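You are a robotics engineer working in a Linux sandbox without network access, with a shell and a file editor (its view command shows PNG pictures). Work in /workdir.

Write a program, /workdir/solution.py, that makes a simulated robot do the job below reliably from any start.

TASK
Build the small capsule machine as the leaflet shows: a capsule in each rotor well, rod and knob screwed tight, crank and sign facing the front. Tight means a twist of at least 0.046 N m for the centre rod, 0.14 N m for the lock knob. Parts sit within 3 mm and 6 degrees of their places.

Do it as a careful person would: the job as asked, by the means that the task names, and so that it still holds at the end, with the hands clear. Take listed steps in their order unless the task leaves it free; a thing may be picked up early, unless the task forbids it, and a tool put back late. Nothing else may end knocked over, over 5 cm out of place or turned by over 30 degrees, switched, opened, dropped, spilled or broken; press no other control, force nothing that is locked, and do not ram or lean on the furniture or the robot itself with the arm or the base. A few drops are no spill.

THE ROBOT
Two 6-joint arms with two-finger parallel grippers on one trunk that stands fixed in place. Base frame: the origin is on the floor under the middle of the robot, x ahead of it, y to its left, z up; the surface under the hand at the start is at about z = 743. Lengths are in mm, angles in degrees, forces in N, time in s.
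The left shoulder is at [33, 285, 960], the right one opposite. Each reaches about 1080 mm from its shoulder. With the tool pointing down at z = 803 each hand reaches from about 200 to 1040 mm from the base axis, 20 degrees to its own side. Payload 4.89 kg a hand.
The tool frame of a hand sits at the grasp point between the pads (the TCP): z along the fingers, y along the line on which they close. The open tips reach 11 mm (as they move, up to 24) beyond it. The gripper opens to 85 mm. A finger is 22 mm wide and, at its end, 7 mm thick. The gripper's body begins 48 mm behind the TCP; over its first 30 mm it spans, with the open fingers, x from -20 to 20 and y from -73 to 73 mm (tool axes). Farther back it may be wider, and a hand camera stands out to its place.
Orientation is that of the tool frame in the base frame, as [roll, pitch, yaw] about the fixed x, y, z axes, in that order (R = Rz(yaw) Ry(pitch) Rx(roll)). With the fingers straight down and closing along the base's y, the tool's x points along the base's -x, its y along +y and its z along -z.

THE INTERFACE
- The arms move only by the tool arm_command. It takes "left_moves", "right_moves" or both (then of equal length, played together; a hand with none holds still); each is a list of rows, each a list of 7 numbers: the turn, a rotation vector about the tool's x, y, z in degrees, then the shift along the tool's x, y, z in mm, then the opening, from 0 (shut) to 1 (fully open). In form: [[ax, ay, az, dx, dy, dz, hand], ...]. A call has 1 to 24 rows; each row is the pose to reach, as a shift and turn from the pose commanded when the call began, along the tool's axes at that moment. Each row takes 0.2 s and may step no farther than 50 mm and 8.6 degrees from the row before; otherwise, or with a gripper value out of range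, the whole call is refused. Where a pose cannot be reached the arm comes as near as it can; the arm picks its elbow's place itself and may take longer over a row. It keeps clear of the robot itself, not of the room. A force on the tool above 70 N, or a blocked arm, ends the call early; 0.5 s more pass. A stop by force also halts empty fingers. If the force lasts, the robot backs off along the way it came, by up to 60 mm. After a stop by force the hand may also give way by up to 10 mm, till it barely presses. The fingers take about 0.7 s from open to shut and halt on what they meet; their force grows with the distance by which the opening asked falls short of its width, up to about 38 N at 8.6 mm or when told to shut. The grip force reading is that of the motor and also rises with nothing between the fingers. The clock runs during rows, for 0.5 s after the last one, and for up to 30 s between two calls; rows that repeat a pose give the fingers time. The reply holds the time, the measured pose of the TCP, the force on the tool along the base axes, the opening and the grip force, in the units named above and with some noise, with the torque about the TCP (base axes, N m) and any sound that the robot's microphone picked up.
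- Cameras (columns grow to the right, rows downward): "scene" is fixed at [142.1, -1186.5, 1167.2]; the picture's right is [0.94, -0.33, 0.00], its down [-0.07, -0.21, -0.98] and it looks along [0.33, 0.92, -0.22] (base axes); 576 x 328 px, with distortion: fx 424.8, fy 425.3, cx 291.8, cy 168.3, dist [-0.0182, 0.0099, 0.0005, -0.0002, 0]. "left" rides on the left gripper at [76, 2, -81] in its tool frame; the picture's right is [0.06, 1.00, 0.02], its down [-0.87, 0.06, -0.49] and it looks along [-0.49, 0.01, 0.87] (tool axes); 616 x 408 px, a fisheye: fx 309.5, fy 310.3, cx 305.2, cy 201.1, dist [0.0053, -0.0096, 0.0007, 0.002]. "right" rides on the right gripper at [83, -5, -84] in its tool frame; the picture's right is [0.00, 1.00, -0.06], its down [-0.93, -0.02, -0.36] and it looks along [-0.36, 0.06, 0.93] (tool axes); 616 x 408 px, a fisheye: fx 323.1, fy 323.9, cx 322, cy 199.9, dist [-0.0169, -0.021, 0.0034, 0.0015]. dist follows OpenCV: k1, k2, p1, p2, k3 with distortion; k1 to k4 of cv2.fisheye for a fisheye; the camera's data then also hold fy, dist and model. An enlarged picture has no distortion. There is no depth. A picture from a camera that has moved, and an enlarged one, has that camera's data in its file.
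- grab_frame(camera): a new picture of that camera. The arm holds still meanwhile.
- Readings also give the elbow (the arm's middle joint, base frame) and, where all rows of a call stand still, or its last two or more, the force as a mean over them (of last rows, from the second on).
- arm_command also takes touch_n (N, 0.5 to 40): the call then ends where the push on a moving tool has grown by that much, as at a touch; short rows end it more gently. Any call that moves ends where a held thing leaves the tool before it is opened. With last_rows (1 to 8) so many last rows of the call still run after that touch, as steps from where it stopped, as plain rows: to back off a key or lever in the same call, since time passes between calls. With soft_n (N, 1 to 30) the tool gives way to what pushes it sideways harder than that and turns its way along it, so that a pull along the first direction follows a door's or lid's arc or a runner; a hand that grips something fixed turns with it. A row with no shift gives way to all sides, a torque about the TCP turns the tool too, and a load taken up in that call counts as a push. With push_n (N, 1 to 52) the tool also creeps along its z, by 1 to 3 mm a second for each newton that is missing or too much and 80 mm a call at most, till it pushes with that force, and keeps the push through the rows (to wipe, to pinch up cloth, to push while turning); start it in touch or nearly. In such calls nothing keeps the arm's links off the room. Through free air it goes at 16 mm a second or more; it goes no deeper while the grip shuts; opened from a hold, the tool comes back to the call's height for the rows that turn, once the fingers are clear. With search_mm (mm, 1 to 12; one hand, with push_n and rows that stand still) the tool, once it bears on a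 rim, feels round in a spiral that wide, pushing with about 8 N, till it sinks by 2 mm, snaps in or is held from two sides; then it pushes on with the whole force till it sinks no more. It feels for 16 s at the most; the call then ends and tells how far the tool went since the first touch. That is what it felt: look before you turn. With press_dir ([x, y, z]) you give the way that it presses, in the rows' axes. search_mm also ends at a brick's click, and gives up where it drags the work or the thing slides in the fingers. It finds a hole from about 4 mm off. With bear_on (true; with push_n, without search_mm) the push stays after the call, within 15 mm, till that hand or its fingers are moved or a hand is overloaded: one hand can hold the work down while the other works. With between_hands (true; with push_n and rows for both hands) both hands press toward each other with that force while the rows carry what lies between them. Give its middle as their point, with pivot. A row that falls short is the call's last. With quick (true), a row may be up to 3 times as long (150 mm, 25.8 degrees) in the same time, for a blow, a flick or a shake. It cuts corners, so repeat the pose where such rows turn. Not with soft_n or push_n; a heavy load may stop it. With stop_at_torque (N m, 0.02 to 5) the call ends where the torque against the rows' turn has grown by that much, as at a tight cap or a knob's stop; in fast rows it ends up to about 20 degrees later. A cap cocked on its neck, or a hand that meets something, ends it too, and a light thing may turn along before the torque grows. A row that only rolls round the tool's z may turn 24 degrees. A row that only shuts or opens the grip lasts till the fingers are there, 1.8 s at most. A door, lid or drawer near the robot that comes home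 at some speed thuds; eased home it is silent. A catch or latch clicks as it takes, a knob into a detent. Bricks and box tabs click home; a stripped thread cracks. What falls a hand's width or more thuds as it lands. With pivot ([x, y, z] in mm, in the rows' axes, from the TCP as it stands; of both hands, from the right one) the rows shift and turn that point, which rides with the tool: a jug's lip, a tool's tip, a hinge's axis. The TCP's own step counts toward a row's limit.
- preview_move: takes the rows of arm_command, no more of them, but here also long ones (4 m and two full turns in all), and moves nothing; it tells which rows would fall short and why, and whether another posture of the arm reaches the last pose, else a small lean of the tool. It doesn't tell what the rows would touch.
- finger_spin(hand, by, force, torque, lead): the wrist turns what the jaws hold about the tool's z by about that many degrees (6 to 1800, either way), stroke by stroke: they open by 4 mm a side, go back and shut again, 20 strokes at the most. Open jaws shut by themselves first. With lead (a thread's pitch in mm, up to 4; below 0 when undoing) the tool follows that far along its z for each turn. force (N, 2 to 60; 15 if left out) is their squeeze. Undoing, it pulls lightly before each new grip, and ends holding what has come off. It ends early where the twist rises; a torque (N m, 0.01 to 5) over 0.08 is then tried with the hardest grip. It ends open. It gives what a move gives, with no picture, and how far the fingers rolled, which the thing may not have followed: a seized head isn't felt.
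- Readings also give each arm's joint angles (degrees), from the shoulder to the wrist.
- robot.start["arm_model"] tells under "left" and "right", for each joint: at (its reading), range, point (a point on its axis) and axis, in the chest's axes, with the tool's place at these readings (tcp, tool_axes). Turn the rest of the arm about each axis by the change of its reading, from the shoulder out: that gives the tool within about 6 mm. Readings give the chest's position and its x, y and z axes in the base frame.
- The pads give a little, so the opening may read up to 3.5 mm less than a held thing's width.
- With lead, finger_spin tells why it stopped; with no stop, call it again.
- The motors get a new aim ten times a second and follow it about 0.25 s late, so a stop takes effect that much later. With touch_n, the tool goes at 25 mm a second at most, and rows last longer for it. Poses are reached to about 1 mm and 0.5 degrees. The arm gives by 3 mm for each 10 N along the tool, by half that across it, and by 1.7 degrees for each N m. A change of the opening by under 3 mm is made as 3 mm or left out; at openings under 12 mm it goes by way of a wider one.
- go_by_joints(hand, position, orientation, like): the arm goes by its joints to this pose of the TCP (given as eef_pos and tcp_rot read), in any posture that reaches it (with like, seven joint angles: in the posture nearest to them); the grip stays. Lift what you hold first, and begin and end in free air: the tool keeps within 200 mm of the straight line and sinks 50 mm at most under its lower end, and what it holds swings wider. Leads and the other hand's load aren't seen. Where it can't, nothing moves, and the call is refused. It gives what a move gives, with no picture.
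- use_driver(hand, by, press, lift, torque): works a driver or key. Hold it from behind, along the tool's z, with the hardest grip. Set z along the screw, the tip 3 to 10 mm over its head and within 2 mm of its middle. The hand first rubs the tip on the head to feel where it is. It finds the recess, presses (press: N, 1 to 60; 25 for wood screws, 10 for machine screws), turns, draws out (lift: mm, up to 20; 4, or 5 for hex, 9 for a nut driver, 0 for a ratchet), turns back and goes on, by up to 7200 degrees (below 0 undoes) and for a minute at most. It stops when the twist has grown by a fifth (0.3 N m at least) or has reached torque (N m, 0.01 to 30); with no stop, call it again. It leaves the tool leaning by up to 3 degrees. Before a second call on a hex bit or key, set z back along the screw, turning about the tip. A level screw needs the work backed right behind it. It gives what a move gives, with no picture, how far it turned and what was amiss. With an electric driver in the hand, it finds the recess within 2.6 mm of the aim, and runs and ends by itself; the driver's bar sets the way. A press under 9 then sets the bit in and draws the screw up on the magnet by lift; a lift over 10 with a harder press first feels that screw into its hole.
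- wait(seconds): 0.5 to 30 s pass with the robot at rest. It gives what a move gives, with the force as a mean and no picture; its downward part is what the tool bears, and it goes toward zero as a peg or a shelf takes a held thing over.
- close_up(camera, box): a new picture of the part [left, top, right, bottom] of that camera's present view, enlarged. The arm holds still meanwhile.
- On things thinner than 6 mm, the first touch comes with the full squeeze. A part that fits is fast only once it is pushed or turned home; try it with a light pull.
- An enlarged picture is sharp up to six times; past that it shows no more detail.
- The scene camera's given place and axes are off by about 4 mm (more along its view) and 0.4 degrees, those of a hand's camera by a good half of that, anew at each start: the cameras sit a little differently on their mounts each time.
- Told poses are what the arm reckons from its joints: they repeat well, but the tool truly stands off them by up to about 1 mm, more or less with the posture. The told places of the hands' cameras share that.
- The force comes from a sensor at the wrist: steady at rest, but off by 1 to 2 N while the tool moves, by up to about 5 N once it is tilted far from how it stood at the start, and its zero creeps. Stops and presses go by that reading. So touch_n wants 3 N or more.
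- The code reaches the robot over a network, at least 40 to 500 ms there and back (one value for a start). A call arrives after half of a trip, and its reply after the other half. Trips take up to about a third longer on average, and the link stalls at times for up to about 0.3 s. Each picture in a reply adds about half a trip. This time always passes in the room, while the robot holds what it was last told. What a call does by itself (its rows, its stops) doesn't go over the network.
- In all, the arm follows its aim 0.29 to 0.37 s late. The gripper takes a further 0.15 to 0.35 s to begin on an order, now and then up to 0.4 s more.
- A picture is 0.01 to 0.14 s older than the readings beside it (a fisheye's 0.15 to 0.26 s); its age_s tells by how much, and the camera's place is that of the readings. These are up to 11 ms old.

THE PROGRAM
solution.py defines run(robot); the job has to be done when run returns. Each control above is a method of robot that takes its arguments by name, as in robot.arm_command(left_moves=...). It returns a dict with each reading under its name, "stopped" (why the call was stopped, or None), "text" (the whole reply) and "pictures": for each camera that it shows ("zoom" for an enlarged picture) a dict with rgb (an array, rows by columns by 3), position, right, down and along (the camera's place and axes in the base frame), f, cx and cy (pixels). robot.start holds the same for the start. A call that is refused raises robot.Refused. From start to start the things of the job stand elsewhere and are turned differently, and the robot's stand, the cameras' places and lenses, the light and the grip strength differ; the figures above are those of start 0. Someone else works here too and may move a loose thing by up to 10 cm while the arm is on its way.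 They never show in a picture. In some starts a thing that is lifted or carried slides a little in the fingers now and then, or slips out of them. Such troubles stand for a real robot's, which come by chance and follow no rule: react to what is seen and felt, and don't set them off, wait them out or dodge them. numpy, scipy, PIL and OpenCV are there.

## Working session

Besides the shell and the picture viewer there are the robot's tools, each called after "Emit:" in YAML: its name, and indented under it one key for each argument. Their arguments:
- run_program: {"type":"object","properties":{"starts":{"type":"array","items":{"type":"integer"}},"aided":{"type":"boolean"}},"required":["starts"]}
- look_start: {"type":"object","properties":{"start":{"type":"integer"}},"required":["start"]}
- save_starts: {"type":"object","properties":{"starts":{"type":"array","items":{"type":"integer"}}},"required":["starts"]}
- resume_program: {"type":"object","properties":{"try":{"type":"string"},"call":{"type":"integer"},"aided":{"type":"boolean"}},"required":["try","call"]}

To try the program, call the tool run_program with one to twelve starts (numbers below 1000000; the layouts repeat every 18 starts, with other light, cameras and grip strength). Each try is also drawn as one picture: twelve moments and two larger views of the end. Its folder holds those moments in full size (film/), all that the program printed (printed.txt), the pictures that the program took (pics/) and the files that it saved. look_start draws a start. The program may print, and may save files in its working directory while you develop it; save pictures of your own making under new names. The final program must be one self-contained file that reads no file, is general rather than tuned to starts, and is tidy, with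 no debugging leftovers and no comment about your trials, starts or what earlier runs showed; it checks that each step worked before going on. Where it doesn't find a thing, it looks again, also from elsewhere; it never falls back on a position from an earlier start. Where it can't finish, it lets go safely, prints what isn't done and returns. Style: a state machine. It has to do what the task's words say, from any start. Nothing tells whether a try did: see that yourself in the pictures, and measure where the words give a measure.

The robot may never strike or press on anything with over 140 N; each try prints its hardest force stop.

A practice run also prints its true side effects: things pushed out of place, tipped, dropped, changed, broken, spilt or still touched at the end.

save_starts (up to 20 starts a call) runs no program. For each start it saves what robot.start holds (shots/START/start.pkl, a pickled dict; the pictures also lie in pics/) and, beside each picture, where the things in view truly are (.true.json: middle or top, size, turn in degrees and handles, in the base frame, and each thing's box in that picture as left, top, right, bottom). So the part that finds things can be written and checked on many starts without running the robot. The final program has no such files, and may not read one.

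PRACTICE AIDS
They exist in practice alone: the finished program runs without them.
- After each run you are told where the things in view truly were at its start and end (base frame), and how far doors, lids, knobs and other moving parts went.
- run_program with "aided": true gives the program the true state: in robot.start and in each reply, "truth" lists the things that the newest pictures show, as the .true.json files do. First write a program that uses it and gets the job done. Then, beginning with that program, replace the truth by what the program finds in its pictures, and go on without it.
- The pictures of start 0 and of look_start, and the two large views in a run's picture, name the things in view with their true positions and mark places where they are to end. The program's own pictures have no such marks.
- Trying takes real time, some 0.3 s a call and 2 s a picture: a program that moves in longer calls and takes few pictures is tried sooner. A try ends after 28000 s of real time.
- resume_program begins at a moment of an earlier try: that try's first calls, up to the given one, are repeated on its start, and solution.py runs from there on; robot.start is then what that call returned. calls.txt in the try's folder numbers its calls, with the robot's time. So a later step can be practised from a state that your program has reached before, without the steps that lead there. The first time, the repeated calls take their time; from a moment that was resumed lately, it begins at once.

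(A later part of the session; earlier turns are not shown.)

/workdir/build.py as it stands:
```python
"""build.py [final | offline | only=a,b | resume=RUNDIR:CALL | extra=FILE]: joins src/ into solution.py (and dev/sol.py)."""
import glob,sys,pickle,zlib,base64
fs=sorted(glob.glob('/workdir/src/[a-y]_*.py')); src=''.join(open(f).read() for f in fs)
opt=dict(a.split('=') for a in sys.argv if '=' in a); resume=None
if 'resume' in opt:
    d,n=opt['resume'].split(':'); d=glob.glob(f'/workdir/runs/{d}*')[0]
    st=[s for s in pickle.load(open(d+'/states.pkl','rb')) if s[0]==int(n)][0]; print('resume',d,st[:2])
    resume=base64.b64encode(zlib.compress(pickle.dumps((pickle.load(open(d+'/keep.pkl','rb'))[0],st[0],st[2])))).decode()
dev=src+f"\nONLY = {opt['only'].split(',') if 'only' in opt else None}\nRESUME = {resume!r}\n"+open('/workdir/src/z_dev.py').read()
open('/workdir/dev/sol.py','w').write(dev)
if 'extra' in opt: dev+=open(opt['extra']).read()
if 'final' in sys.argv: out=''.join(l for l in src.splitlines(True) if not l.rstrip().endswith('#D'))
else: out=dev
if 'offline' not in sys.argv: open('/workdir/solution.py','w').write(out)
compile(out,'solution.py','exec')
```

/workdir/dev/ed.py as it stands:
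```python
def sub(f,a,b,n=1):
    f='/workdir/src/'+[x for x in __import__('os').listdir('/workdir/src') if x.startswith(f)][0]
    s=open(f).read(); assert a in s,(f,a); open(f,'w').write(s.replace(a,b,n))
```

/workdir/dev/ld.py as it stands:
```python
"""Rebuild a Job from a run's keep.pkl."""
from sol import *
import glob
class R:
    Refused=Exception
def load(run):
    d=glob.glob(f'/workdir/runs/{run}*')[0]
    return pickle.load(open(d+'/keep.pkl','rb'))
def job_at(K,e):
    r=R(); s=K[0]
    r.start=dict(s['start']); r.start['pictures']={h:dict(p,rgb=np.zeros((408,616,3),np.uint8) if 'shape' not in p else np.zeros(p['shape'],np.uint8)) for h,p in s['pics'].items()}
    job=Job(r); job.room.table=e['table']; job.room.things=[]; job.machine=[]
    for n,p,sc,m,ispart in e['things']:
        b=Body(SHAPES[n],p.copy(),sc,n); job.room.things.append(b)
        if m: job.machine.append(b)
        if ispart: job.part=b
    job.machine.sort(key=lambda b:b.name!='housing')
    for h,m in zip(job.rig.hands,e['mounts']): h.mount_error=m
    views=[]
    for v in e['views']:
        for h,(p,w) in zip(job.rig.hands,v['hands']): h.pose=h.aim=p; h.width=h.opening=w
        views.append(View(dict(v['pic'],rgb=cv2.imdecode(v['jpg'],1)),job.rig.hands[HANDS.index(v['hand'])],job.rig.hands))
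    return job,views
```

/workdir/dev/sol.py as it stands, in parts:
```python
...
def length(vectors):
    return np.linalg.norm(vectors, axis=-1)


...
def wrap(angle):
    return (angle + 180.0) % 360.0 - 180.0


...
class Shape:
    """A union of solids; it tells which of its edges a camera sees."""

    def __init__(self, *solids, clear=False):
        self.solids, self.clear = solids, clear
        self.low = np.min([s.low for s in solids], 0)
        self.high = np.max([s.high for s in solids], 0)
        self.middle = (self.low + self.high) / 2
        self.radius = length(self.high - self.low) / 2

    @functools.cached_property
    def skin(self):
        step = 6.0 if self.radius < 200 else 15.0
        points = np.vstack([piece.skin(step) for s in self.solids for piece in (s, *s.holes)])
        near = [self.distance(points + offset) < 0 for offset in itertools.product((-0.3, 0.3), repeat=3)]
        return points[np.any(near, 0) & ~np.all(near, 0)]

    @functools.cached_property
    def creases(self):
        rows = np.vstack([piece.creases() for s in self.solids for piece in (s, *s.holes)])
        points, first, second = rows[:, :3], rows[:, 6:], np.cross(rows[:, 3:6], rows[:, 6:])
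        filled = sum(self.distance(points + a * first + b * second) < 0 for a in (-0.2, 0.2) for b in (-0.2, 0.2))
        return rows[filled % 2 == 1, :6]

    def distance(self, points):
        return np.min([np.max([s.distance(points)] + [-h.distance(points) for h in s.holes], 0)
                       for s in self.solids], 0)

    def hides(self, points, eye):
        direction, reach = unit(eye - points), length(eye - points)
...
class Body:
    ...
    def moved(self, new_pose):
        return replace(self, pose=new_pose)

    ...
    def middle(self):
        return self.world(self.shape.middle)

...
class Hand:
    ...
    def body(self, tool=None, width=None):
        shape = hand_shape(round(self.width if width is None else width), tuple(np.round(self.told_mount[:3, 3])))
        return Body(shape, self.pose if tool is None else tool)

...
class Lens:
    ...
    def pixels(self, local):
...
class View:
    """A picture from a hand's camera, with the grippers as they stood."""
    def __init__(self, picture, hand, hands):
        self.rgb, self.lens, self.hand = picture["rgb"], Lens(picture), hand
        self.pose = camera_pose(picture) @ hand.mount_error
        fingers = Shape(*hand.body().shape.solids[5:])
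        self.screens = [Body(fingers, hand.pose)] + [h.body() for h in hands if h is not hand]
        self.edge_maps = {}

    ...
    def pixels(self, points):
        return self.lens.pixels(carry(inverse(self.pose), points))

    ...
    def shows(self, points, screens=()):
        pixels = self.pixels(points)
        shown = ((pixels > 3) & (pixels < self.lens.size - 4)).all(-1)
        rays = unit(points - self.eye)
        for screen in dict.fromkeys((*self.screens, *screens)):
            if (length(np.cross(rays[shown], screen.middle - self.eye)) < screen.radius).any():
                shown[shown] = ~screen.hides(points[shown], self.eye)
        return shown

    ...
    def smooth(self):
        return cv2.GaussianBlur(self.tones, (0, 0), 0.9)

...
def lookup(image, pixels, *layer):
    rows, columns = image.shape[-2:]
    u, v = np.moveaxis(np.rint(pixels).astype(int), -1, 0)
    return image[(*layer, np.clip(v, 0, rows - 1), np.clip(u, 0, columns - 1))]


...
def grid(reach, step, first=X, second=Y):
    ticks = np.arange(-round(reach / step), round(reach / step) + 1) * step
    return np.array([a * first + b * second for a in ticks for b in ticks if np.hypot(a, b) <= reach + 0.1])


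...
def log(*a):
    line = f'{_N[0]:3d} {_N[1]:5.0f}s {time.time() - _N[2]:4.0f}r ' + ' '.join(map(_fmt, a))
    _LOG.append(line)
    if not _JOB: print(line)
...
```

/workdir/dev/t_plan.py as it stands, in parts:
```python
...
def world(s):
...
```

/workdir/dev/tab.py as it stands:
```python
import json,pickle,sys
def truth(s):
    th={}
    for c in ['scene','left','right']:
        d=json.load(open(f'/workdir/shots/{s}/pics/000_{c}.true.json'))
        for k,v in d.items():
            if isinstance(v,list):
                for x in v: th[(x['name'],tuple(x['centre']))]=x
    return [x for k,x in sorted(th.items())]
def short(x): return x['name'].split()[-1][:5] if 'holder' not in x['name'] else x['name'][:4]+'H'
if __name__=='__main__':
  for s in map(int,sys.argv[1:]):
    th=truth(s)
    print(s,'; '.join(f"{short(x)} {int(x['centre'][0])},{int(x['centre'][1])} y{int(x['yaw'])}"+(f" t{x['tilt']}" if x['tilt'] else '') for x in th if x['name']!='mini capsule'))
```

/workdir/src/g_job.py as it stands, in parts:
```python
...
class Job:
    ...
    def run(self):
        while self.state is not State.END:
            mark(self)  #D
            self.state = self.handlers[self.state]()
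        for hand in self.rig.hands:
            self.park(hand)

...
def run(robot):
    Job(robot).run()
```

Emit:
run_program:
  starts: [36,37,38,39,40,41,42,44,45,46,47,49]
  aided: true

```text
start 36: the program ran to its end; ended at 62 s after 34 calls; force stops 0; side effects: none; picture: runs/012_start36/film.png
truly, at the start (base frame, mm): machine housing middle [626.0, -64.0, 796.0], turned -172.0 degrees; prize scoop middle [486.0, 14.0, 754.0], turned -174.0 degrees; coin plate middle [578.0, -165.0, 752.0], turned -23.0 degrees; capsule rotor middle [488.0, 135.0, 757.0], turned 47.0 degrees; mini capsule middle [701.0, 225.0, 764.0], turned -170.0 degrees; mini capsule middle [701.0, 190.0, 764.0], turned 7.0 degrees; mini capsule middle [700.0, 155.0, 764.0], turned 157.0 degrees; mini capsule middle [700.0, 119.0, 764.0], turned -67.0 degrees; rotor guard middle [490.0, 325.0, 753.0], turned 116.0 degrees; capsule hopper middle [740.0, -195.0, 783.0], turned -71.0 degrees; hopper cover middle [633.0, -345.0, 754.0], turned 165.0 degrees; header sign middle [431.0, -257.0, 770.0], turned 61.0 degrees; centre rod middle [700.0, 84.0, 791.0], turned -56.0 degrees; lock knob middle [515.0, 243.0, 753.0], turned 104.0 degrees; slotted holder middle [450.0, -223.0, 751.0], turned -119.0 degrees; capsule holder middle [701.0, 160.0, 751.0], turned -91.0 degrees
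truly, at the end (base frame, mm): machine housing middle [626.0, -64.0, 796.0], turned -172.0 degrees; prize scoop middle [486.0, 14.0, 754.0], turned -174.0 degrees; coin plate middle [578.0, -165.0, 752.0], turned -23.0 degrees; capsule rotor middle [488.0, 135.0, 757.0], turned 47.0 degrees; mini capsule middle [701.0, 225.0, 764.0], turned -170.0 degrees; mini capsule middle [701.0, 190.0, 764.0], turned 7.0 degrees; mini capsule middle [700.0, 155.0, 764.0], turned 157.0 degrees; mini capsule middle [700.0, 119.0, 764.0], turned -67.0 degrees; rotor guard middle [490.0, 325.0, 753.0], turned 116.0 degrees; capsule hopper middle [740.0, -195.0, 783.0], turned -71.0 degrees; hopper cover middle [633.0, -345.0, 754.0], turned 165.0 degrees; header sign middle [431.0, -257.0, 770.0], turned 61.0 degrees; centre rod middle [700.0, 84.0, 791.0], turned -56.0 degrees; lock knob middle [515.0, 243.0, 753.0], turned 104.0 degrees; slotted holder middle [450.0, -223.0, 751.0], turned -119.0 degrees
 34    62s   47r end; left to do: (plate scoop rotor rod capsule capsule capsule capsule guard hopper cover knob sign) cpu 3.8

start 37: the program ran to its end; ended at 74 s after 37 calls; force stops 0; side effects: none; picture: runs/012_start37/film.png
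truly, at the start (base frame, mm): machine housing middle [560.0, 70.0, 795.0], turned 131.0 degrees; prize scoop middle [467.0, -95.0, 751.0], turned -166.0 degrees; coin plate middle [765.0, -236.0, 748.0], turned 141.0 degrees; capsule rotor middle [415.0, 230.0, 754.0], turned -99.0 degrees; mini capsule middle [647.0, 405.0, 753.0], turned 62.0 degrees; mini capsule middle [578.0, 321.0, 761.0], turned 93.0 degrees; mini capsule middle [579.0, 284.0, 761.0], turned -137.0 degrees; mini capsule middle [579.0, 246.0, 761.0], turned 174.0 degrees; rotor guard middle [706.0, 184.0, 749.0], turned 43.0 degrees; capsule hopper middle [781.0, 3.0, 781.0], turned -176.0 degrees; hopper cover middle [837.0, -128.0, 750.0], turned 105.0 degrees; header sign middle [597.0, -250.0, 768.0], turned 101.0 degrees; centre rod middle [580.0, 209.0, 789.0], turned 73.0 degrees; lock knob middle [507.0, 458.0, 750.0], turned -77.0 degrees; leaflet middle [840.0, 416.0, 880.0], turned -71.0 degrees; capsule holder middle [578.0, 290.0, 747.0], turned -89.0 degrees
truly, at the end (base frame, mm): machine housing middle [560.0, 70.0, 795.0], turned 131.0 degrees; prize scoop middle [467.0, -95.0, 751.0], turned -166.0 degrees; coin plate middle [765.0, -236.0, 748.0], turned 141.0 degrees; capsule rotor middle [415.0, 230.0, 754.0], turned -99.0 degrees; mini capsule middle [647.0, 405.0, 753.0], turned 62.0 degrees; mini capsule middle [578.0, 321.0, 761.0], turned 93.0 degrees; mini capsule middle [579.0, 284.0, 761.0], turned -137.0 degrees; mini capsule middle [579.0, 246.0, 761.0], turned 174.0 degrees; rotor guard middle [706.0, 184.0, 749.0], turned 43.0 degrees; capsule hopper middle [781.0, 3.0, 781.0], turned -176.0 degrees; hopper cover middle [837.0, -128.0, 750.0], turned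 105.0 degrees; header sign middle [597.0, -250.0, 768.0], turned 101.0 degrees; centre rod middle [580.0, 209.0, 789.0], turned 73.0 degrees; lock knob middle [507.0, 458.0, 750.0], turned -77.0 degrees; capsule holder middle [578.0, 290.0, 747.0], turned -89.0 degrees; slotted holder middle [589.0, -209.0, 747.0], turned -79.0 degrees
 37    74s   56r end; left to do: (plate scoop rotor rod capsule capsule capsule capsule guard hopper cover knob sign) cpu 3.6

start 38: the program ran to its end; ended at 56 s after 34 calls; force stops 0; side effects: none; picture: runs/012_start38/film.png
truly, at the start (base frame, mm): machine housing middle [699.0, -70.0, 786.0], turned 119.0 degrees; prize scoop middle [529.0, 369.0, 744.0], turned -126.0 degrees; coin plate middle [530.0, -19.0, 741.0], turned 39.0 degrees; capsule rotor middle [543.0, 107.0, 747.0], turned -34.0 degrees; mini capsule middle [748.0, 295.0, 746.0], turned -61.0 degrees; mini capsule middle [829.0, 196.0, 754.0], turned -64.0 degrees; mini capsule middle [814.0, 163.0, 754.0], turned 123.0 degrees; mini capsule middle [800.0, 130.0, 754.0], turned 75.0 degrees; rotor guard middle [439.0, -125.0, 742.0], turned 125.0 degrees; capsule hopper middle [636.0, -219.0, 773.0], turned 147.0 degrees; hopper cover middle [488.0, -438.0, 743.0], turned 28.0 degrees; header sign middle [401.0, -297.0, 760.0], turned 82.0 degrees; centre rod middle [786.0, 97.0, 781.0], turned -158.0 degrees; lock knob middle [652.0, 343.0, 743.0], turned 131.0 degrees; capsule holder middle [817.0, 168.0, 740.0], turned -113.0 degrees; slotted holder middle [406.0, -258.0, 740.0], turned -98.0 degrees
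truly, at the end (base frame, mm): machine housing middle [699.0, -70.0, 786.0], turned 119.0 degrees; prize scoop middle [529.0, 369.0, 744.0], turned -126.0 degrees; coin plate middle [530.0, -19.0, 741.0], turned 39.0 degrees; capsule rotor middle [543.0, 107.0, 747.0], turned -34.0 degrees; mini capsule middle [748.0, 295.0, 746.0], turned -61.0 degrees; mini capsule middle [829.0, 196.0, 754.0], turned -64.0 degrees; mini capsule middle [814.0, 163.0, 754.0], turned 123.0 degrees; mini capsule middle [800.0, 130.0, 754.0], turned 75.0 degrees; rotor guard middle [439.0, -125.0, 742.0], turned 125.0 degrees; capsule hopper middle [636.0, -219.0, 773.0], turned 147.0 degrees; hopper cover middle [488.0, -438.0, 743.0], turned 28.0 degrees; header sign middle [401.0, -297.0, 760.0], turned 82.0 degrees; centre rod middle [786.0, 97.0, 781.0], turned -158.0 degrees; lock knob middle [652.0, 343.0, 743.0], turned 131.0 degrees; slotted holder middle [406.0, -258.0, 740.0], turned -98.0 degrees
 34    56s   42r end; left to do: (plate scoop rotor rod capsule capsule capsule capsule guard hopper cover knob sign) cpu 3.2

start 39: the program ran to its end; ended at 7 s after 5 calls; force stops 0; side effects: none; picture: runs/012_start39/film.png
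truly, at the start (base frame, mm): machine housing middle [606.0, -125.0, 788.0], turned 120.0 degrees; prize scoop middle [352.0, -79.0, 745.0], turned 119.0 degrees; coin plate middle [439.0, -233.0, 742.0], turned 151.0 degrees; capsule rotor middle [434.0, 59.0, 748.0], turned -96.0 degrees; mini capsule middle [616.0, 172.0, 755.0], turned 130.0 degrees; mini capsule middle [607.0, 137.0, 755.0], turned 78.0 degrees; mini capsule middle [597.0, 102.0, 755.0], turned 100.0 degrees; mini capsule middle [587.0, 67.0, 755.0], turned -22.0 degrees; rotor guard middle [480.0, -71.0, 743.0], turned -171.0 degrees; capsule hopper middle [585.0, -308.0, 774.0], turned -140.0 degrees; hopper cover middle [511.0, -488.0, 744.0], turned -36.0 degrees; header sign middle [337.0, -526.0, 761.0], turned 75.0 degrees; centre rod middle [578.0, 31.0, 782.0], turned 104.0 degrees; lock knob middle [508.0, 234.0, 743.0], turned -74.0 degrees; capsule holder middle [598.0, 108.0, 741.0], turned -105.0 degrees; leaflet middle [810.0, 172.0, 871.0], turned -91.0 degrees
truly, at the end (base frame, mm): machine housing middle [606.0, -125.0, 788.0], turned 120.0 degrees; prize scoop middle [352.0, -79.0, 745.0], turned 119.0 degrees; coin plate middle [439.0, -233.0, 742.0], turned 151.0 degrees; capsule rotor middle [434.0, 59.0, 748.0], turned -96.0 degrees; mini capsule middle [616.0, 172.0, 755.0], turned 130.0 degrees; mini capsule middle [607.0, 137.0, 755.0], turned 78.0 degrees; mini capsule middle [597.0, 102.0, 755.0], turned 100.0 degrees; mini capsule middle [587.0, 67.0, 755.0], turned -22.0 degrees; rotor guard middle [480.0, -71.0, 743.0], turned -171.0 degrees; capsule hopper middle [585.0, -308.0, 774.0], turned -140.0 degrees; hopper cover middle [511.0, -488.0, 744.0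], turned -36.0 degrees; header sign middle [337.0, -526.0, 761.0], turned 75.0 degrees; centre rod middle [578.0, 31.0, 782.0], turned 104.0 degrees; lock knob middle [508.0, 234.0, 743.0], turned -74.0 degrees; leaflet middle [810.0, 172.0, 871.0], turned -91.0 degrees
~~~~~^^^^^^^^^^^
  File "solution.py", line 1113, in go
    raise Trouble(f"the {hand.name} hand did not arrive: {stopped}")
<run_path>.Trouble: the left hand did not arrive: stopped in row 7 (left hand): the arm was blocked (forearm on something outside); the commanded pose is now the measured one

  5     7s    6r end; left to do: (plate scoop rotor rod capsule capsule capsule capsule guard hopper cover knob sign) cpu 0.511

start 40: the program ran to its end; ended at 57 s after 34 calls; force stops 0; side effects: none; picture: runs/012_start40/film.png
truly, at the start (base frame, mm): machine housing middle [701.0, -184.0, 799.0], turned -41.0 degrees; prize scoop middle [569.0, 272.0, 757.0], turned -128.0 degrees; coin plate middle [508.0, -206.0, 755.0], turned 27.0 degrees; capsule rotor middle [499.0, 46.0, 760.0], turned -101.0 degrees; mini capsule middle [675.0, 96.0, 767.0], turned 110.0 degrees; mini capsule middle [678.0, 60.0, 767.0], turned -62.0 degrees; mini capsule middle [681.0, 25.0, 767.0], turned -28.0 degrees; mini capsule middle [684.0, -11.0, 767.0], turned -73.0 degrees; rotor guard middle [624.0, -321.0, 756.0], turned 135.0 degrees; capsule hopper middle [492.0, -91.0, 786.0], turned -87.0 degrees; hopper cover middle [717.0, -435.0, 756.0], turned -48.0 degrees; header sign middle [459.0, -449.0, 773.0], turned 86.0 degrees; centre rod middle [687.0, -46.0, 794.0], turned -86.0 degrees; lock knob middle [580.0, 117.0, 756.0], turned -97.0 degrees; slotted holder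 middle [462.0, -410.0, 754.0], turned -94.0 degrees; capsule holder middle [680.0, 30.0, 754.0], turned -85.0 degrees
truly, at the end (base frame, mm): machine housing middle [701.0, -184.0, 799.0], turned -41.0 degrees; prize scoop middle [569.0, 272.0, 757.0], turned -128.0 degrees; coin plate middle [508.0, -206.0, 755.0], turned 27.0 degrees; capsule rotor middle [499.0, 46.0, 760.0], turned -101.0 degrees; mini capsule middle [675.0, 96.0, 767.0], turned 110.0 degrees; mini capsule middle [678.0, 60.0, 767.0], turned -62.0 degrees; mini capsule middle [681.0, 25.0, 767.0], turned -28.0 degrees; mini capsule middle [684.0, -11.0, 767.0], turned -73.0 degrees; rotor guard middle [624.0, -321.0, 756.0], turned 135.0 degrees; capsule hopper middle [492.0, -91.0, 786.0], turned -87.0 degrees; hopper cover middle [717.0, -435.0, 756.0], turned -48.0 degrees; header sign middle [459.0, -449.0, 773.0], turned 86.0 degrees; centre rod middle [687.0, -46.0, 794.0], turned -86.0 degrees; lock knob middle [580.0, 117.0, 756.0], turned -97.0 degrees; slotted holder middle [462.0, -410.0, 754.0], turned -94.0 degrees
 34    57s   47r end; left to do: (plate scoop rotor rod capsule capsule capsule capsule guard hopper cover knob sign) cpu 3.5

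start 41: the program ran to its end; ended at 9 s after 5 calls; force stops 0; side effects: none; picture: runs/012_start41/film.png
truly, at the start (base frame, mm): machine housing middle [686.0, -163.0, 797.0], turned -68.0 degrees; prize scoop middle [708.0, 127.0, 753.0], turned 102.0 degrees; coin plate middle [790.0, -510.0, 751.0], turned -24.0 degrees; capsule rotor middle [477.0, -600.0, 756.0], turned -69.0 degrees; mini capsule middle [825.0, 125.0, 764.0], turned -140.0 degrees; mini capsule middle [812.0, 90.0, 764.0], turned 112.0 degrees; mini capsule middle [798.0, 55.0, 764.0], turned -144.0 degrees; mini capsule middle [784.0, 21.0, 764.0], turned -144.0 degrees; rotor guard middle [501.0, -144.0, 752.0], turned -162.0 degrees; capsule hopper middle [622.0, -342.0, 783.0], turned -170.0 degrees; hopper cover middle [511.0, 2.0, 753.0], turned -80.0 degrees; header sign middle [459.0, -358.0, 770.0], turned 127.0 degrees; centre rod middle [770.0, -14.0, 792.0], turned -39.0 degrees; lock knob middle [749.0, 230.0, 752.0], turned -90.0 degrees; slotted holder middle [435.0, -325.0, 750.0], turned -53.0 degrees
truly, at the end (base frame, mm): machine housing middle [686.0, -163.0, 797.0], turned -68.0 degrees; prize scoop middle [708.0, 127.0, 753.0], turned 102.0 degrees; coin plate middle [790.0, -510.0, 751.0], turned -24.0 degrees; capsule rotor middle [477.0, -600.0, 756.0], turned -69.0 degrees; mini capsule middle [825.0, 125.0, 764.0], turned -140.0 degrees; mini capsule middle [812.0, 90.0, 764.0], turned 112.0 degrees; mini capsule middle [798.0, 55.0, 764.0], turned -144.0 degrees; mini capsule middle [784.0, 21.0, 764.0], turned -144.0 degrees; rotor guard middle [501.0, -144.0, 752.0], turned -162.0 degrees; capsule hopper middle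 [622.0, -342.0, 783.0], turned -170.0 degrees; hopper cover middle [511.0, 2.0, 753.0], turned -80.0 degrees; header sign middle [459.0, -358.0, 770.0], turned 127.0 degrees; centre rod middle [770.0, -14.0, 792.0], turned -39.0 degrees; lock knob middle [749.0, 230.0, 752.0], turned -90.0 degrees; capsule holder middle [800.0, 61.0, 750.0], turned -112.0 degrees; leaflet middle [958.0, 60.0, 873.0], turned -102.0 degrees
~~~~~^^^^^^^^^^^
  File "solution.py", line 1113, in go
    raise Trouble(f"the {hand.name} hand did not arrive: {stopped}")
<run_path>.Trouble: the left hand did not arrive: stopped in row 7 (left hand): the arm was blocked (forearm on something outside); the commanded pose is now the measured one

  5     9s    6r end; left to do: (plate scoop rotor rod capsule capsule capsule capsule guard hopper cover knob sign) cpu 0.503

start 42: the program ran to its end; ended at 65 s after 37 calls; force stops 0; side effects: none; picture: runs/012_start42/film.png
truly, at the start (base frame, mm): machine housing middle [554.0, -41.0, 790.0], turned 122.0 degrees; prize scoop middle [699.0, 66.0, 748.0], turned 108.0 degrees; coin plate middle [601.0, -177.0, 746.0], turned 159.0 degrees; capsule rotor middle [812.0, -201.0, 751.0], turned -10.0 degrees; mini capsule middle [550.0, 385.0, 758.0], turned 70.0 degrees; mini capsule middle [563.0, 353.0, 758.0], turned -77.0 degrees; mini capsule middle [577.0, 320.0, 758.0], turned 72.0 degrees; mini capsule middle [591.0, 287.0, 758.0], turned -38.0 degrees; rotor guard middle [374.0, 329.0, 746.0], turned 2.0 degrees; capsule hopper middle [397.0, 4.0, 777.0], turned -125.0 degrees; hopper cover middle [492.0, 171.0, 747.0], turned 74.0 degrees; header sign middle [426.0, -280.0, 764.0], turned 109.0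 degrees; centre rod middle [604.0, 254.0, 784.0], turned -48.0 degrees; lock knob middle [416.0, -104.0, 747.0], turned -32.0 degrees; slotted holder middle [413.0, -243.0, 744.0], turned -71.0 degrees; leaflet middle [835.0, 350.0, 862.0], turned -88.0 degrees
truly, at the end (base frame, mm): machine housing middle [554.0, -41.0, 790.0], turned 122.0 degrees; prize scoop middle [699.0, 66.0, 748.0], turned 108.0 degrees; coin plate middle [601.0, -177.0, 746.0], turned 159.0 degrees; capsule rotor middle [812.0, -201.0, 751.0], turned -10.0 degrees; mini capsule middle [550.0, 385.0, 758.0], turned 70.0 degrees; mini capsule middle [563.0, 353.0, 758.0], turned -77.0 degrees; mini capsule middle [577.0, 320.0, 758.0], turned 72.0 degrees; mini capsule middle [591.0, 287.0, 758.0], turned -38.0 degrees; rotor guard middle [374.0, 329.0, 746.0], turned 2.0 degrees; capsule hopper middle [397.0, 4.0, 777.0], turned -125.0 degrees; hopper cover middle [492.0, 171.0, 747.0], turned 74.0 degrees; header sign middle [426.0, -280.0, 764.0], turned 109.0 degrees; centre rod middle [604.0, 254.0, 784.0], turned -48.0 degrees; lock knob middle [416.0, -104.0, 747.0], turned -32.0 degrees; slotted holder middle [413.0, -243.0, 744.0], turned -71.0 degrees; capsule holder middle [575.0, 325.0, 744.0], turned -67.0 degrees
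 37    65s   52r end; left to do: (plate scoop rotor rod capsule capsule capsule capsule guard hopper cover knob sign) cpu 3.4

start 44: the program ran to its end; ended at 62 s after 37 calls; force stops 0; side effects: none; picture: runs/012_start44/film.png
truly, at the start (base frame, mm): machine housing middle [453.0, -87.0, 795.0], turned 6.0 degrees; prize scoop middle [514.0, -312.0, 751.0], turned 168.0 degrees; coin plate middle [555.0, -230.0, 748.0], turned 47.0 degrees; capsule rotor middle [459.0, 41.0, 754.0], turned 37.0 degrees; mini capsule middle [602.0, 147.0, 761.0], turned -64.0 degrees; mini capsule middle [621.0, 115.0, 761.0], turned 123.0 degrees; mini capsule middle [639.0, 82.0, 761.0], turned -107.0 degrees; mini capsule middle [657.0, 49.0, 761.0], turned -34.0 degrees; rotor guard middle [466.0, 177.0, 749.0], turned 150.0 degrees; capsule hopper middle [674.0, -92.0, 781.0], turned 94.0 degrees; hopper cover middle [635.0, -468.0, 750.0], turned 20.0 degrees; header sign middle [422.0, -506.0, 768.0], turned 66.0 degrees; centre rod middle [675.0, 17.0, 789.0], turned -136.0 degrees; lock knob middle [496.0, 335.0, 749.0], turned 164.0 degrees; capsule holder middle [636.0, 87.0, 747.0], turned -61.0 degrees; leaflet middle [862.0, 165.0, 867.0], turned -94.0 degrees
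truly, at the end (base frame, mm): machine housing middle [453.0, -87.0, 795.0], turned 6.0 degrees; prize scoop middle [514.0, -312.0, 751.0], turned 168.0 degrees; coin plate middle [555.0, -230.0, 748.0], turned 47.0 degrees; capsule rotor middle [459.0, 41.0, 754.0], turned 37.0 degrees; mini capsule middle [602.0, 147.0, 761.0], turned -64.0 degrees; mini capsule middle [621.0, 115.0, 761.0], turned 123.0 degrees; mini capsule middle [639.0, 82.0, 761.0], turned -107.0 degrees; mini capsule middle [657.0, 49.0, 761.0], turned -34.0 degrees; rotor guard middle [466.0, 177.0, 749.0], turned 150.0 degrees; capsule hopper middle [674.0, -92.0, 781.0], turned 94.0 degrees; hopper cover middle [635.0, -468.0, 750.0], turned 20.0 degrees; header sign middle [422.0, -506.0, 768.0], turned 66.0 degrees; centre rod middle [675.0, 17.0, 789.0], turned -136.0 degrees; lock knob middle [496.0, 335.0, 749.0], turned 164.0 degrees; slotted holder middle [439.0, -468.0, 747.0], turned -114.0 degrees
 37    62s   48r end; left to do: (plate scoop rotor rod capsule capsule capsule capsule guard hopper cover knob sign) cpu 3.5

start 45: the program ran to its end; ended at 59 s after 34 calls; force stops 0; side effects: none; picture: runs/012_start45/film.png
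truly, at the start (base frame, mm): machine housing middle [709.0, -110.0, 788.0], turned -165.0 degrees; prize scoop middle [882.0, 34.0, 746.0], turned -107.0 degrees; coin plate middle [558.0, -191.0, 743.0], turned 131.0 degrees; capsule rotor middle [645.0, 95.0, 749.0], turned -42.0 degrees; mini capsule middle [803.0, 214.0, 755.0], turned -71.0 degrees; mini capsule middle [799.0, 179.0, 755.0], turned -179.0 degrees; mini capsule middle [795.0, 143.0, 755.0], turned -81.0 degrees; mini capsule middle [791.0, 107.0, 755.0], turned -136.0 degrees; rotor guard middle [649.0, -271.0, 744.0], turned -17.0 degrees; capsule hopper middle [885.0, -162.0, 775.0], turned 89.0 degrees; hopper cover middle [827.0, -488.0, 745.0], turned 48.0 degrees; header sign middle [588.0, -438.0, 762.0], turned 79.0 degrees; centre rod middle [786.0, 72.0, 783.0], turned -94.0 degrees; lock knob middle [713.0, 283.0, 744.0], turned -53.0 degrees; slotted holder middle [595.0, -399.0, 742.0], turned -101.0 degrees; capsule holder middle [796.0, 149.0, 742.0], turned -97.0 degrees
truly, at the end (base frame, mm): machine housing middle [709.0, -110.0, 788.0], turned -165.0 degrees; prize scoop middle [882.0, 34.0, 746.0], turned -107.0 degrees; coin plate middle [558.0, -191.0, 743.0], turned 131.0 degrees; capsule rotor middle [645.0, 95.0, 749.0], turned -42.0 degrees; mini capsule middle [803.0, 214.0, 755.0], turned -71.0 degrees; mini capsule middle [799.0, 179.0, 755.0], turned -179.0 degrees; mini capsule middle [795.0, 143.0, 755.0], turned -81.0 degrees; mini capsule middle [791.0, 107.0, 755.0], turned -136.0 degrees; rotor guard middle [649.0, -271.0, 744.0], turned -17.0 degrees; capsule hopper middle [885.0, -162.0, 775.0], turned 89.0 degrees; hopper cover middle [827.0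, -488.0, 745.0], turned 48.0 degrees; header sign middle [588.0, -438.0, 762.0], turned 79.0 degrees; centre rod middle [786.0, 72.0, 783.0], turned -94.0 degrees; lock knob middle [713.0, 283.0, 744.0], turned -53.0 degrees; slotted holder middle [595.0, -399.0, 742.0], turned -101.0 degrees
 34    59s   45r end; left to do: (plate scoop rotor rod capsule capsule capsule capsule guard hopper cover knob sign) cpu 3.5

start 46: the program ran to its end; ended at 58 s after 34 calls; force stops 0; side effects: none; picture: runs/012_start46/film.png
truly, at the start (base frame, mm): machine housing middle [775.0, 54.0, 803.0], turned 98.0 degrees; prize scoop middle [629.0, 158.0, 760.0], turned 86.0 degrees; coin plate middle [510.0, -107.0, 758.0], turned 81.0 degrees; capsule rotor middle [770.0, -336.0, 763.0], turned -108.0 degrees; mini capsule middle [865.0, 452.0, 762.0], turned -53.0 degrees; mini capsule middle [770.0, 350.0, 770.0], turned 63.0 degrees; mini capsule middle [785.0, 317.0, 770.0], turned -62.0 degrees; mini capsule middle [800.0, 284.0, 770.0], turned -91.0 degrees; rotor guard middle [677.0, 416.0, 759.0], turned -6.0 degrees; capsule hopper middle [561.0, -6.0, 789.0], turned 1.0 degrees; hopper cover middle [645.0, 294.0, 760.0], turned -169.0 degrees; header sign middle [652.0, -241.0, 777.0], turned 67.0 degrees; centre rod middle [815.0, 251.0, 798.0], turned 53.0 degrees; lock knob middle [760.0, 482.0, 759.0], turned -115.0 degrees; slotted holder middle [668.0, -204.0, 757.0], turned -113.0 degrees; capsule holder middle [782.0, 322.0, 757.0], turned -65.0 degrees
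truly, at the end (base frame, mm): machine housing middle [775.0, 54.0, 803.0], turned 98.0 degrees; prize scoop middle [629.0, 158.0, 760.0], turned 86.0 degrees; coin plate middle [510.0, -107.0, 758.0], turned 81.0 degrees; capsule rotor middle [770.0, -336.0, 763.0], turned -108.0 degrees; mini capsule middle [865.0, 452.0, 762.0], turned -53.0 degrees; mini capsule middle [770.0, 350.0, 770.0], turned 63.0 degrees; mini capsule middle [785.0, 317.0, 770.0], turned -62.0 degrees; mini capsule middle [800.0, 284.0, 770.0], turned -91.0 degrees; rotor guard middle [677.0, 416.0, 759.0], turned -6.0 degrees; capsule hopper middle [561.0, -6.0, 789.0], turned 1.0 degrees; hopper cover middle [645.0, 294.0, 760.0], turned -169.0 degrees; header sign middle [652.0, -241.0, 777.0], turned 67.0 degrees; centre rod middle [815.0, 251.0, 798.0], turned 53.0 degrees; lock knob middle [760.0, 482.0, 759.0], turned -115.0 degrees; slotted holder middle [668.0, -204.0, 757.0], turned -113.0 degrees
 34    58s   46r end; left to do: (plate scoop rotor rod capsule capsule capsule capsule guard hopper cover knob sign) cpu 3.3

start 47: the program ran to its end; ended at 55 s after 34 calls; force stops 0; side effects: none; picture: runs/012_start47/film.png
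truly, at the start (base frame, mm): machine housing middle [820.0, -207.0, 800.0], turned -6.0 degrees; prize scoop middle [640.0, -181.0, 758.0], turned 143.0 degrees; coin plate middle [488.0, -181.0, 756.0], turned 104.0 degrees; capsule rotor middle [590.0, 101.0, 761.0], turned -93.0 degrees; mini capsule middle [759.0, 278.0, 760.0], turned -3.0 degrees; mini capsule middle [728.0, 30.0, 768.0], turned -85.0 degrees; mini capsule middle [722.0, -5.0, 768.0], turned 153.0 degrees; mini capsule middle [717.0, -40.0, 768.0], turned 92.0 degrees; rotor guard middle [484.0, -64.0, 756.0], turned -162.0 degrees; capsule hopper middle [678.0, -333.0, 787.0], turned 43.0 degrees; hopper cover middle [726.0, -549.0, 757.0], turned 132.0 degrees; header sign middle [498.0, -419.0, 774.0], turned 83.0 degrees; centre rod middle [712.0, -75.0, 795.0], turned -64.0 degrees; lock knob middle [627.0, 263.0, 757.0], turned -125.0 degrees; slotted holder middle [503.0, -380.0, 755.0], turned -97.0 degrees; capsule holder middle [723.0, 1.0, 755.0], turned -99.0 degrees
truly, at the end (base frame, mm): machine housing middle [820.0, -207.0, 800.0], turned -6.0 degrees; prize scoop middle [640.0, -181.0, 758.0], turned 143.0 degrees; coin plate middle [488.0, -181.0, 756.0], turned 104.0 degrees; capsule rotor middle [590.0, 101.0, 761.0], turned -93.0 degrees; mini capsule middle [759.0, 278.0, 760.0], turned -3.0 degrees; mini capsule middle [728.0, 30.0, 768.0], turned -85.0 degrees; mini capsule middle [722.0, -5.0, 768.0], turned 153.0 degrees; mini capsule middle [717.0, -40.0, 768.0], turned 92.0 degrees; rotor guard middle [484.0, -64.0, 756.0], turned -162.0 degrees; capsule hopper middle [678.0, -333.0, 787.0], turned 43.0 degrees; hopper cover middle [726.0, -549.0, 757.0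], turned 132.0 degrees; header sign middle [498.0, -419.0, 774.0], turned 83.0 degrees; centre rod middle [712.0, -75.0, 795.0], turned -64.0 degrees; lock knob middle [627.0, 263.0, 757.0], turned -125.0 degrees; slotted holder middle [503.0, -380.0, 755.0], turned -97.0 degrees
 34    55s   45r end; left to do: (plate scoop rotor rod capsule capsule capsule capsule guard hopper cover knob sign) cpu 3.4

start 49: the program ran to its end; ended at 63 s after 34 calls; force stops 0; side effects: none; picture: runs/012_start49/film.png
truly, at the start (base frame, mm): machine housing middle [653.0, 92.0, 793.0], turned 35.0 degrees; prize scoop middle [414.0, 412.0, 751.0], turned -136.0 degrees; coin plate middle [506.0, 13.0, 748.0], turned 174.0 degrees; capsule rotor middle [492.0, 279.0, 753.0], turned -112.0 degrees; mini capsule middle [641.0, 430.0, 760.0], turned -7.0 degrees; mini capsule middle [635.0, 394.0, 760.0], turned -142.0 degrees; mini capsule middle [628.0, 358.0, 760.0], turned 69.0 degrees; mini capsule middle [622.0, 322.0, 760.0], turned -151.0 degrees; rotor guard middle [436.0, 110.0, 749.0], turned -28.0 degrees; capsule hopper middle [643.0, -97.0, 780.0], turned 49.0 degrees; hopper cover middle [624.0, -278.0, 750.0], turned 111.0 degrees; header sign middle [441.0, -281.0, 767.0], turned 96.0 degrees; centre rod middle [616.0, 286.0, 788.0], turned 0.0 degrees; lock knob middle [512.0, 396.0, 749.0], turned -95.0 degrees; capsule holder middle [630.0, 364.0, 747.0], turned -100.0 degrees; slotted holder middle [436.0, -241.0, 747.0], turned -84.0 degrees
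truly, at the end (base frame, mm): machine housing middle [653.0, 92.0, 793.0], turned 35.0 degrees; prize scoop middle [414.0, 412.0, 751.0], turned -136.0 degrees; coin plate middle [506.0, 13.0, 748.0], turned 174.0 degrees; capsule rotor middle [492.0, 279.0, 753.0], turned -112.0 degrees; mini capsule middle [641.0, 430.0, 760.0], turned -7.0 degrees; mini capsule middle [635.0, 394.0, 760.0], turned -142.0 degrees; mini capsule middle [628.0, 358.0, 760.0], turned 69.0 degrees; mini capsule middle [622.0, 322.0, 760.0], turned -151.0 degrees; rotor guard middle [436.0, 110.0, 749.0], turned -28.0 degrees; capsule hopper middle [643.0, -97.0, 780.0], turned 49.0 degrees; hopper cover middle [624.0, -278.0, 750.0], turned 111.0 degrees; header sign middle [441.0, -281.0, 767.0], turned 96.0 degrees; centre rod middle [616.0, 286.0, 788.0], turned 0.0 degrees; lock knob middle [512.0, 396.0, 749.0], turned -95.0 degrees; slotted holder middle [436.0, -241.0, 747.0], turned -84.0 degrees; capsule holder middle [630.0, 364.0, 747.0], turned -100.0 degrees
 34    63s   49r end; left to do: (plate scoop rotor rod capsule capsule capsule capsule guard hopper cover knob sign) cpu 3.4
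```

```bash
cd /workdir && grep -h "locks\|calib " runs/012_*/log.txt | cut -c17-150; ls runs/012_start39/film runs/012_start39/pics; cd dev; python3 - <<'EOF'
import cv2,glob,numpy as np
rows=[]
for s in (39,41):
    f=sorted(glob.glob(f'/workdir/runs/012_start{s}/film/*'))
    p=sorted(glob.glob(f'/workdir/runs/012_start{s}/pics/*left.png'))
    rows.append(np.hstack([cv2.resize(cv2.imread(x),(616,400)) for x in (f[11],p[0],p[-1])]))
cv2.imwrite('/workdir/pics/m.png',cv2.resize(np.vstack(rows),None,fx=.8,fy=.8,interpolation=cv2.INTER_AREA))
EOF
```

```text
 locks (0.764 0.814 0.846 0.867 0.837 0.925)
 calib 0.841 0.934 [626.21 -67.46 742.72] ([-0.24 -0.42 1.03 -0.30 -0.10 0.07] [-1.25 -1.57 -0.27 -0.12 0.12 0.05])
 locks (0.735 0.872 0.856 0.886 0.800 0.934)
 calib 0.843 0.983 [556.57 67.25 739.28] ([-0.32 0.81 -2.88 -0.38 0.01 0.25] [-2.91 0.62 3.38 -0.15 0.08 0.07])
 locks (0.834 0.895 0.817 0.941 0.871 0.884)
 calib 0.869 0.942 [695.82 -70.47 732.60] ([-2.89 0.28 -0.23 -0.28 0.23 0.19] [1.24 -1.58 0.65 -0.15 0.01 0.05])
 locks (0.843 0.869 0.780 0.888 0.883 0.863)
 calib 0.851 0.945 [702.89 -181.24 744.91] ([-0.27 1.22 0.53 -0.27 0.00 -0.07] [-1.62 -2.10 0.25 0.05 -0.07 -0.31])
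 locks (0.796 0.811 0.908 0.821 0.735 0.827)
 calib 0.816 0.933 [551.33 -43.52 736.76] ([1.26 -0.58 1.04 -0.17 -0.20 -0.09] [-0.18 0.04 -0.85 -0.17 0.08 -0.03])
 locks (0.827 0.874 0.871 0.921 0.835 0.815)
 calib 0.853 0.995 [452.53 -83.02 737.81] ([1.86 1.74 -0.97 -0.12 0.13 0.18] [0.17 -1.30 1.88 -0.34 -0.11 -0.19])
 locks (0.859 0.879 0.893 0.877 0.794 0.930)
 calib 0.872 0.942 [710.14 -113.87 733.83] ([-0.65 1.78 3.09 -0.15 0.02 0.04] [-1.24 -2.46 -2.04 -0.31 -0.06 0.11])
 locks (0.865 0.918 0.844 0.857 0.898 0.783)
 calib 0.858 0.952 [771.16 53.20 749.25] ([1.08 0.51 -0.21 -0.19 -0.27 -0.16] [-0.76 -4.39 0.72 -0.41 0.17 0.04])
 locks (0.821 0.908 0.877 0.888 0.946 0.847)
 calib 0.880 0.944 [820.12 -203.67 747.10] ([-0.31 0.60 -2.66 -0.17 -0.02 0.26] [0.34 -1.85 3.10 -0.33 0.11 -0.10])
 locks (0.829 0.814 0.887 0.922 0.832 0.899)
 calib 0.866 0.963 [650.60 95.03 738.74] ([-0.99 -0.35 -2.62 -0.18 0.10 0.18] [1.59 0.51 3.33 -0.34 0.13 0.13])
runs/012_start39/film:
00_0s.png
01_0s.png
02_0s.png
03_5s.png
04_5s.png
05_5s.png
06_5s.png
07_5s.png
08_5s.png
09_7s.png
10_7s.png
11_7s.png

runs/012_start39/pics:
000_left.json
000_left.png
000_right.json
000_right.png
000_scene.json
000_scene.png
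002_left.json
002_left.png
005_right.json
005_right.png
```

View /workdir/pics/m.png

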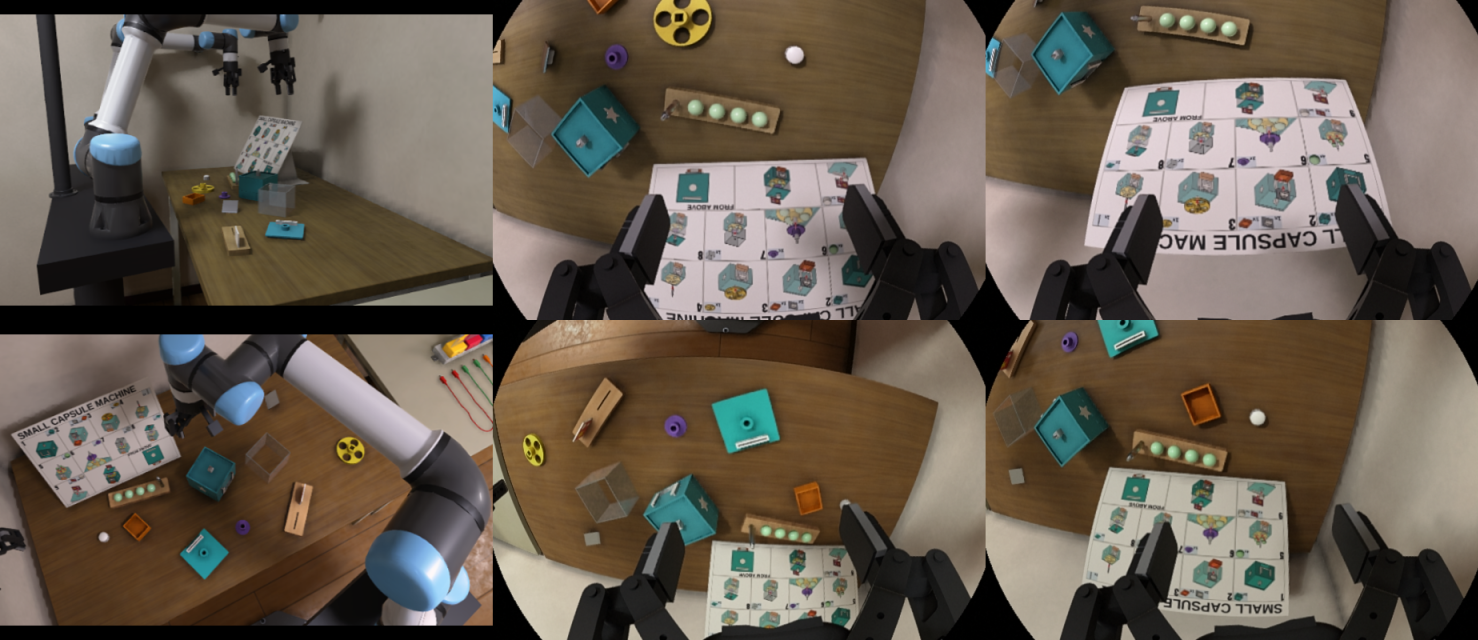

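```bash
cd /workdir/dev && cat > data.py <<'EOF'
"""Datasets: start(s) -> job, views (2 start views, truth things in job.truth); survey(run) -> same with survey views."""
from ld import *
import t_plan,os
_W={}
def truth(s):
    l=s%18
    if l not in _W: j=t_plan.world(l); _W[l]=(j.room.things,j.room.table)
    return [b.moved(b.pose) for b in _W[l][0]],_W[l][1]
def start(s):
    r=R(); r.start=pickle.load(open(f'/workdir/shots/{s}/start.pkl','rb')); job=Job(r)
    job.truth,job.true_table=truth(s)
    return job,[View(r.start['pictures'][h.name],h,job.rig.hands) for h in job.rig.hands]
def survey(run):
    K=load(run); job,views=job_at(K,[e for e in K if e['tag']=='survey'][0]); job.truth,job.true_table=truth(int(run.split('start')[1]))
    return job,views
RUNS=['009_start7','009_start12']+[f'012_start{s}' for s in (36,37,38,40,42,44,45,46,47,49)]
EOF
cat > t4.py <<'EOF'
from data import *
import collections
S=collections.defaultdict(list)
for s in range(36):
    job,views=start(s)
    for v in views:
        L=np.log(cv2.blur(v.rgb,(3,3)).astype(np.float32)+8); ch=L[...,[0,2]]-L[...,[1]]; br=L.max(-1)
        m=(length(ch)<0.25)&(br>np.log(110)); w=np.median(ch[m],0); S['white'].append([*w,m.mean()])
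        ch=ch-w
        P=grid(250,10)+(600,-50,job.true_table); P=P[v.shows(P,job.truth)]; px=v.pixels(P)
        tb=np.median(lookup(br,px)); S['table'].append([np.median(lookup(ch[...,k],px)) for k in (0,1)]+[tb])
        for b in job.truth:
            P=b.skin; P=P[P[:,2]>b.middle[2]]; P=P[v.shows(P,job.truth)]
            if len(P)<15 or length((b.middle-v.eye)[:2])>400: continue
            px=v.pixels(P); S[b.name].append([np.median(lookup(ch[...,k],px)) for k in (0,1)]+[np.median(lookup(br,px))-tb])
for k,a in S.items():
    a=np.array(a); ang=np.degrees(np.arctan2(a[:,1],a[:,0])); c=np.degrees(np.arctan2(*np.median(a[:,1::-1],0))); ang=c+wrap(ang-c)
    print(f'{k:15s}',len(a),'hue',np.percentile(ang,[0,10,50,90,100]).round(),'sat',np.percentile(length(a[:,:2]),[0,10,50,90,100]),'br',np.percentile(a[:,2],[0,50,100]))
EOF
python3 t4.py
```

```text
white           72 hue [-226. -114.  -51.   21.  108.] sat [0.01 0.03 0.09 0.14 0.19] br [0.15 0.26 0.52]
table           72 hue [-79. -70. -52. -16.  -1.] sat [0.16 0.26 0.35 0.54 0.65] br [4.33 4.82 5.13]
scoop           44 hue [-71. -59. -52. -37. -27.] sat [0.58 0.73 0.95 1.23 1.45] br [-0.28  0.17  0.52]
rod             48 hue [-193. -106.  -52.  -18.  131.] sat [0.02 0.06 0.14 0.26 0.31] br [-0.54 -0.03  0.36]
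housing         61 hue [164. 167. 175. 182. 184.] sat [0.6  0.76 0.9  1.05 1.16] br [-0.21  0.28  0.61]
plate           43 hue [-56. -39. 114. 170. 298.] sat [0.04 0.05 0.09 0.25 0.68] br [-0.61  0.04  0.88]
rotor           51 hue [-90. -88. -84. -78. -75.] sat [0.54 0.75 0.94 1.31 1.64] br [0.02 0.33 0.67]
knob            32 hue [ 53.  97. 126. 151. 181.] sat [0.02 0.04 0.06 0.08 0.09] br [0.35 0.55 0.9 ]
guard           42 hue [63. 65. 70. 74. 77.] sat [0.51 0.57 0.69 0.76 0.8 ] br [-0.27  0.22  0.61]
capsule holder  43 hue [-81. -73. -62. -54. -46.] sat [0.23 0.26 0.32 0.38 0.43] br [-0.1   0.23  0.5 ]
capsule         167 hue [-148. -140. -128. -105.  -85.] sat [0.11 0.19 0.25 0.3  0.35] br [-0.07  0.28  0.76]
sign holder     27 hue [-69. -68. -61. -48. -45.] sat [0.22 0.23 0.3  0.38 0.42] br [-0.27  0.38  0.57]
sign            29 hue [-73. -49. -11.  89. 152.] sat [0.01 0.02 0.06 0.27 0.38] br [-0.23  0.44  0.89]
hopper          42 hue [-69. -57. -30.  36. 133.] sat [0.02 0.03 0.1  0.18 0.2 ] br [-0.18  0.01  0.28]
cover           34 hue [130. 165. 171. 178. 187.] sat [0.06 0.28 0.49 0.77 1.  ] br [-0.07  0.27  0.61]
leaflet         16 hue [103. 105. 122. 142. 149.] sat [0.02 0.02 0.05 0.06 0.07] br [0.19 0.53 0.82]
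```

```bash
cd /workdir/dev && python3 - <<'EOF'
from ed import sub
sub('d_','''    @functools.cached_property
    def noise(self):''','''    @functools.cached_property
    def tint(self):
        """Red and blue against green at each pixel, with the colour cast taken out."""
        tint = self.smooth[..., [0, 2]] - self.smooth[..., [1]]
        bright, white = tint[::3, ::3][self.rgb[::3, ::3].min(-1) > 90], np.zeros(2)
        for _ in range(4):
            near = length(bright - white) < 11
            white = bright[near].mean(0) if near.sum() > 50 else white
        return (tint - white).astype(np.float32)

    @functools.cached_property
    def noise(self):''')
sub('d_','''        fingers = Shape(*hand.body().shape.solids[5:])''','''        fingers = Shape(hand.body().shape.solids[0], *hand.body().shape.solids[5:])''')
sub('d_','''        shown = ((pixels > 3) & (pixels < self.lens.size - 4)).all(-1)
''','''        shown = ((pixels > 3) & (pixels < self.lens.size - 4)).all(-1)
        if self.lens.fisheye is not None:
            shown &= length(pixels - self.lens.centre) < 0.48 * self.lens.size[0]
''')
EOF
cd ..; python3 build.py offline; cd dev; cat > t5.py <<'EOF'
from data import *
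ims=[]
G=np.stack(np.meshgrid(np.arange(1300,100,-8.),np.arange(900,-1100,-8.),[743.],indexing='ij'),-1)[:,:,0]; P=G.reshape(-1,3)
for s in range(18):
    job,views=start(s); acc=np.zeros((len(P),3)); n=np.zeros(len(P))+1e-6
    for v in views:
        m=v.shows(P); px=v.pixels(P); acc[m]+=np.stack([lookup(v.rgb[...,k],px[m]) for k in range(3)],1); n+=m
    im=(acc/n[:,None]).reshape(G.shape).astype(np.uint8)
    for y in (420,-420): cv2.circle(im,(int((900-y)/8),147),3,(255,0,0),-1)
    cv2.putText(im,str(s),(2,14),0,.5,(255,255,0)); ims.append(im)
cv2.imwrite('/workdir/pics/m.png',np.vstack([np.hstack(ims[i:i+6]) for i in range(0,18,6)])[...,::-1])
h=job.rig.hands[0]; print(h.offset,job.rig.hands[1].offset)
EOF
python3 t5.py
```

```text
-133.99705885226817 134.01851517302126
```

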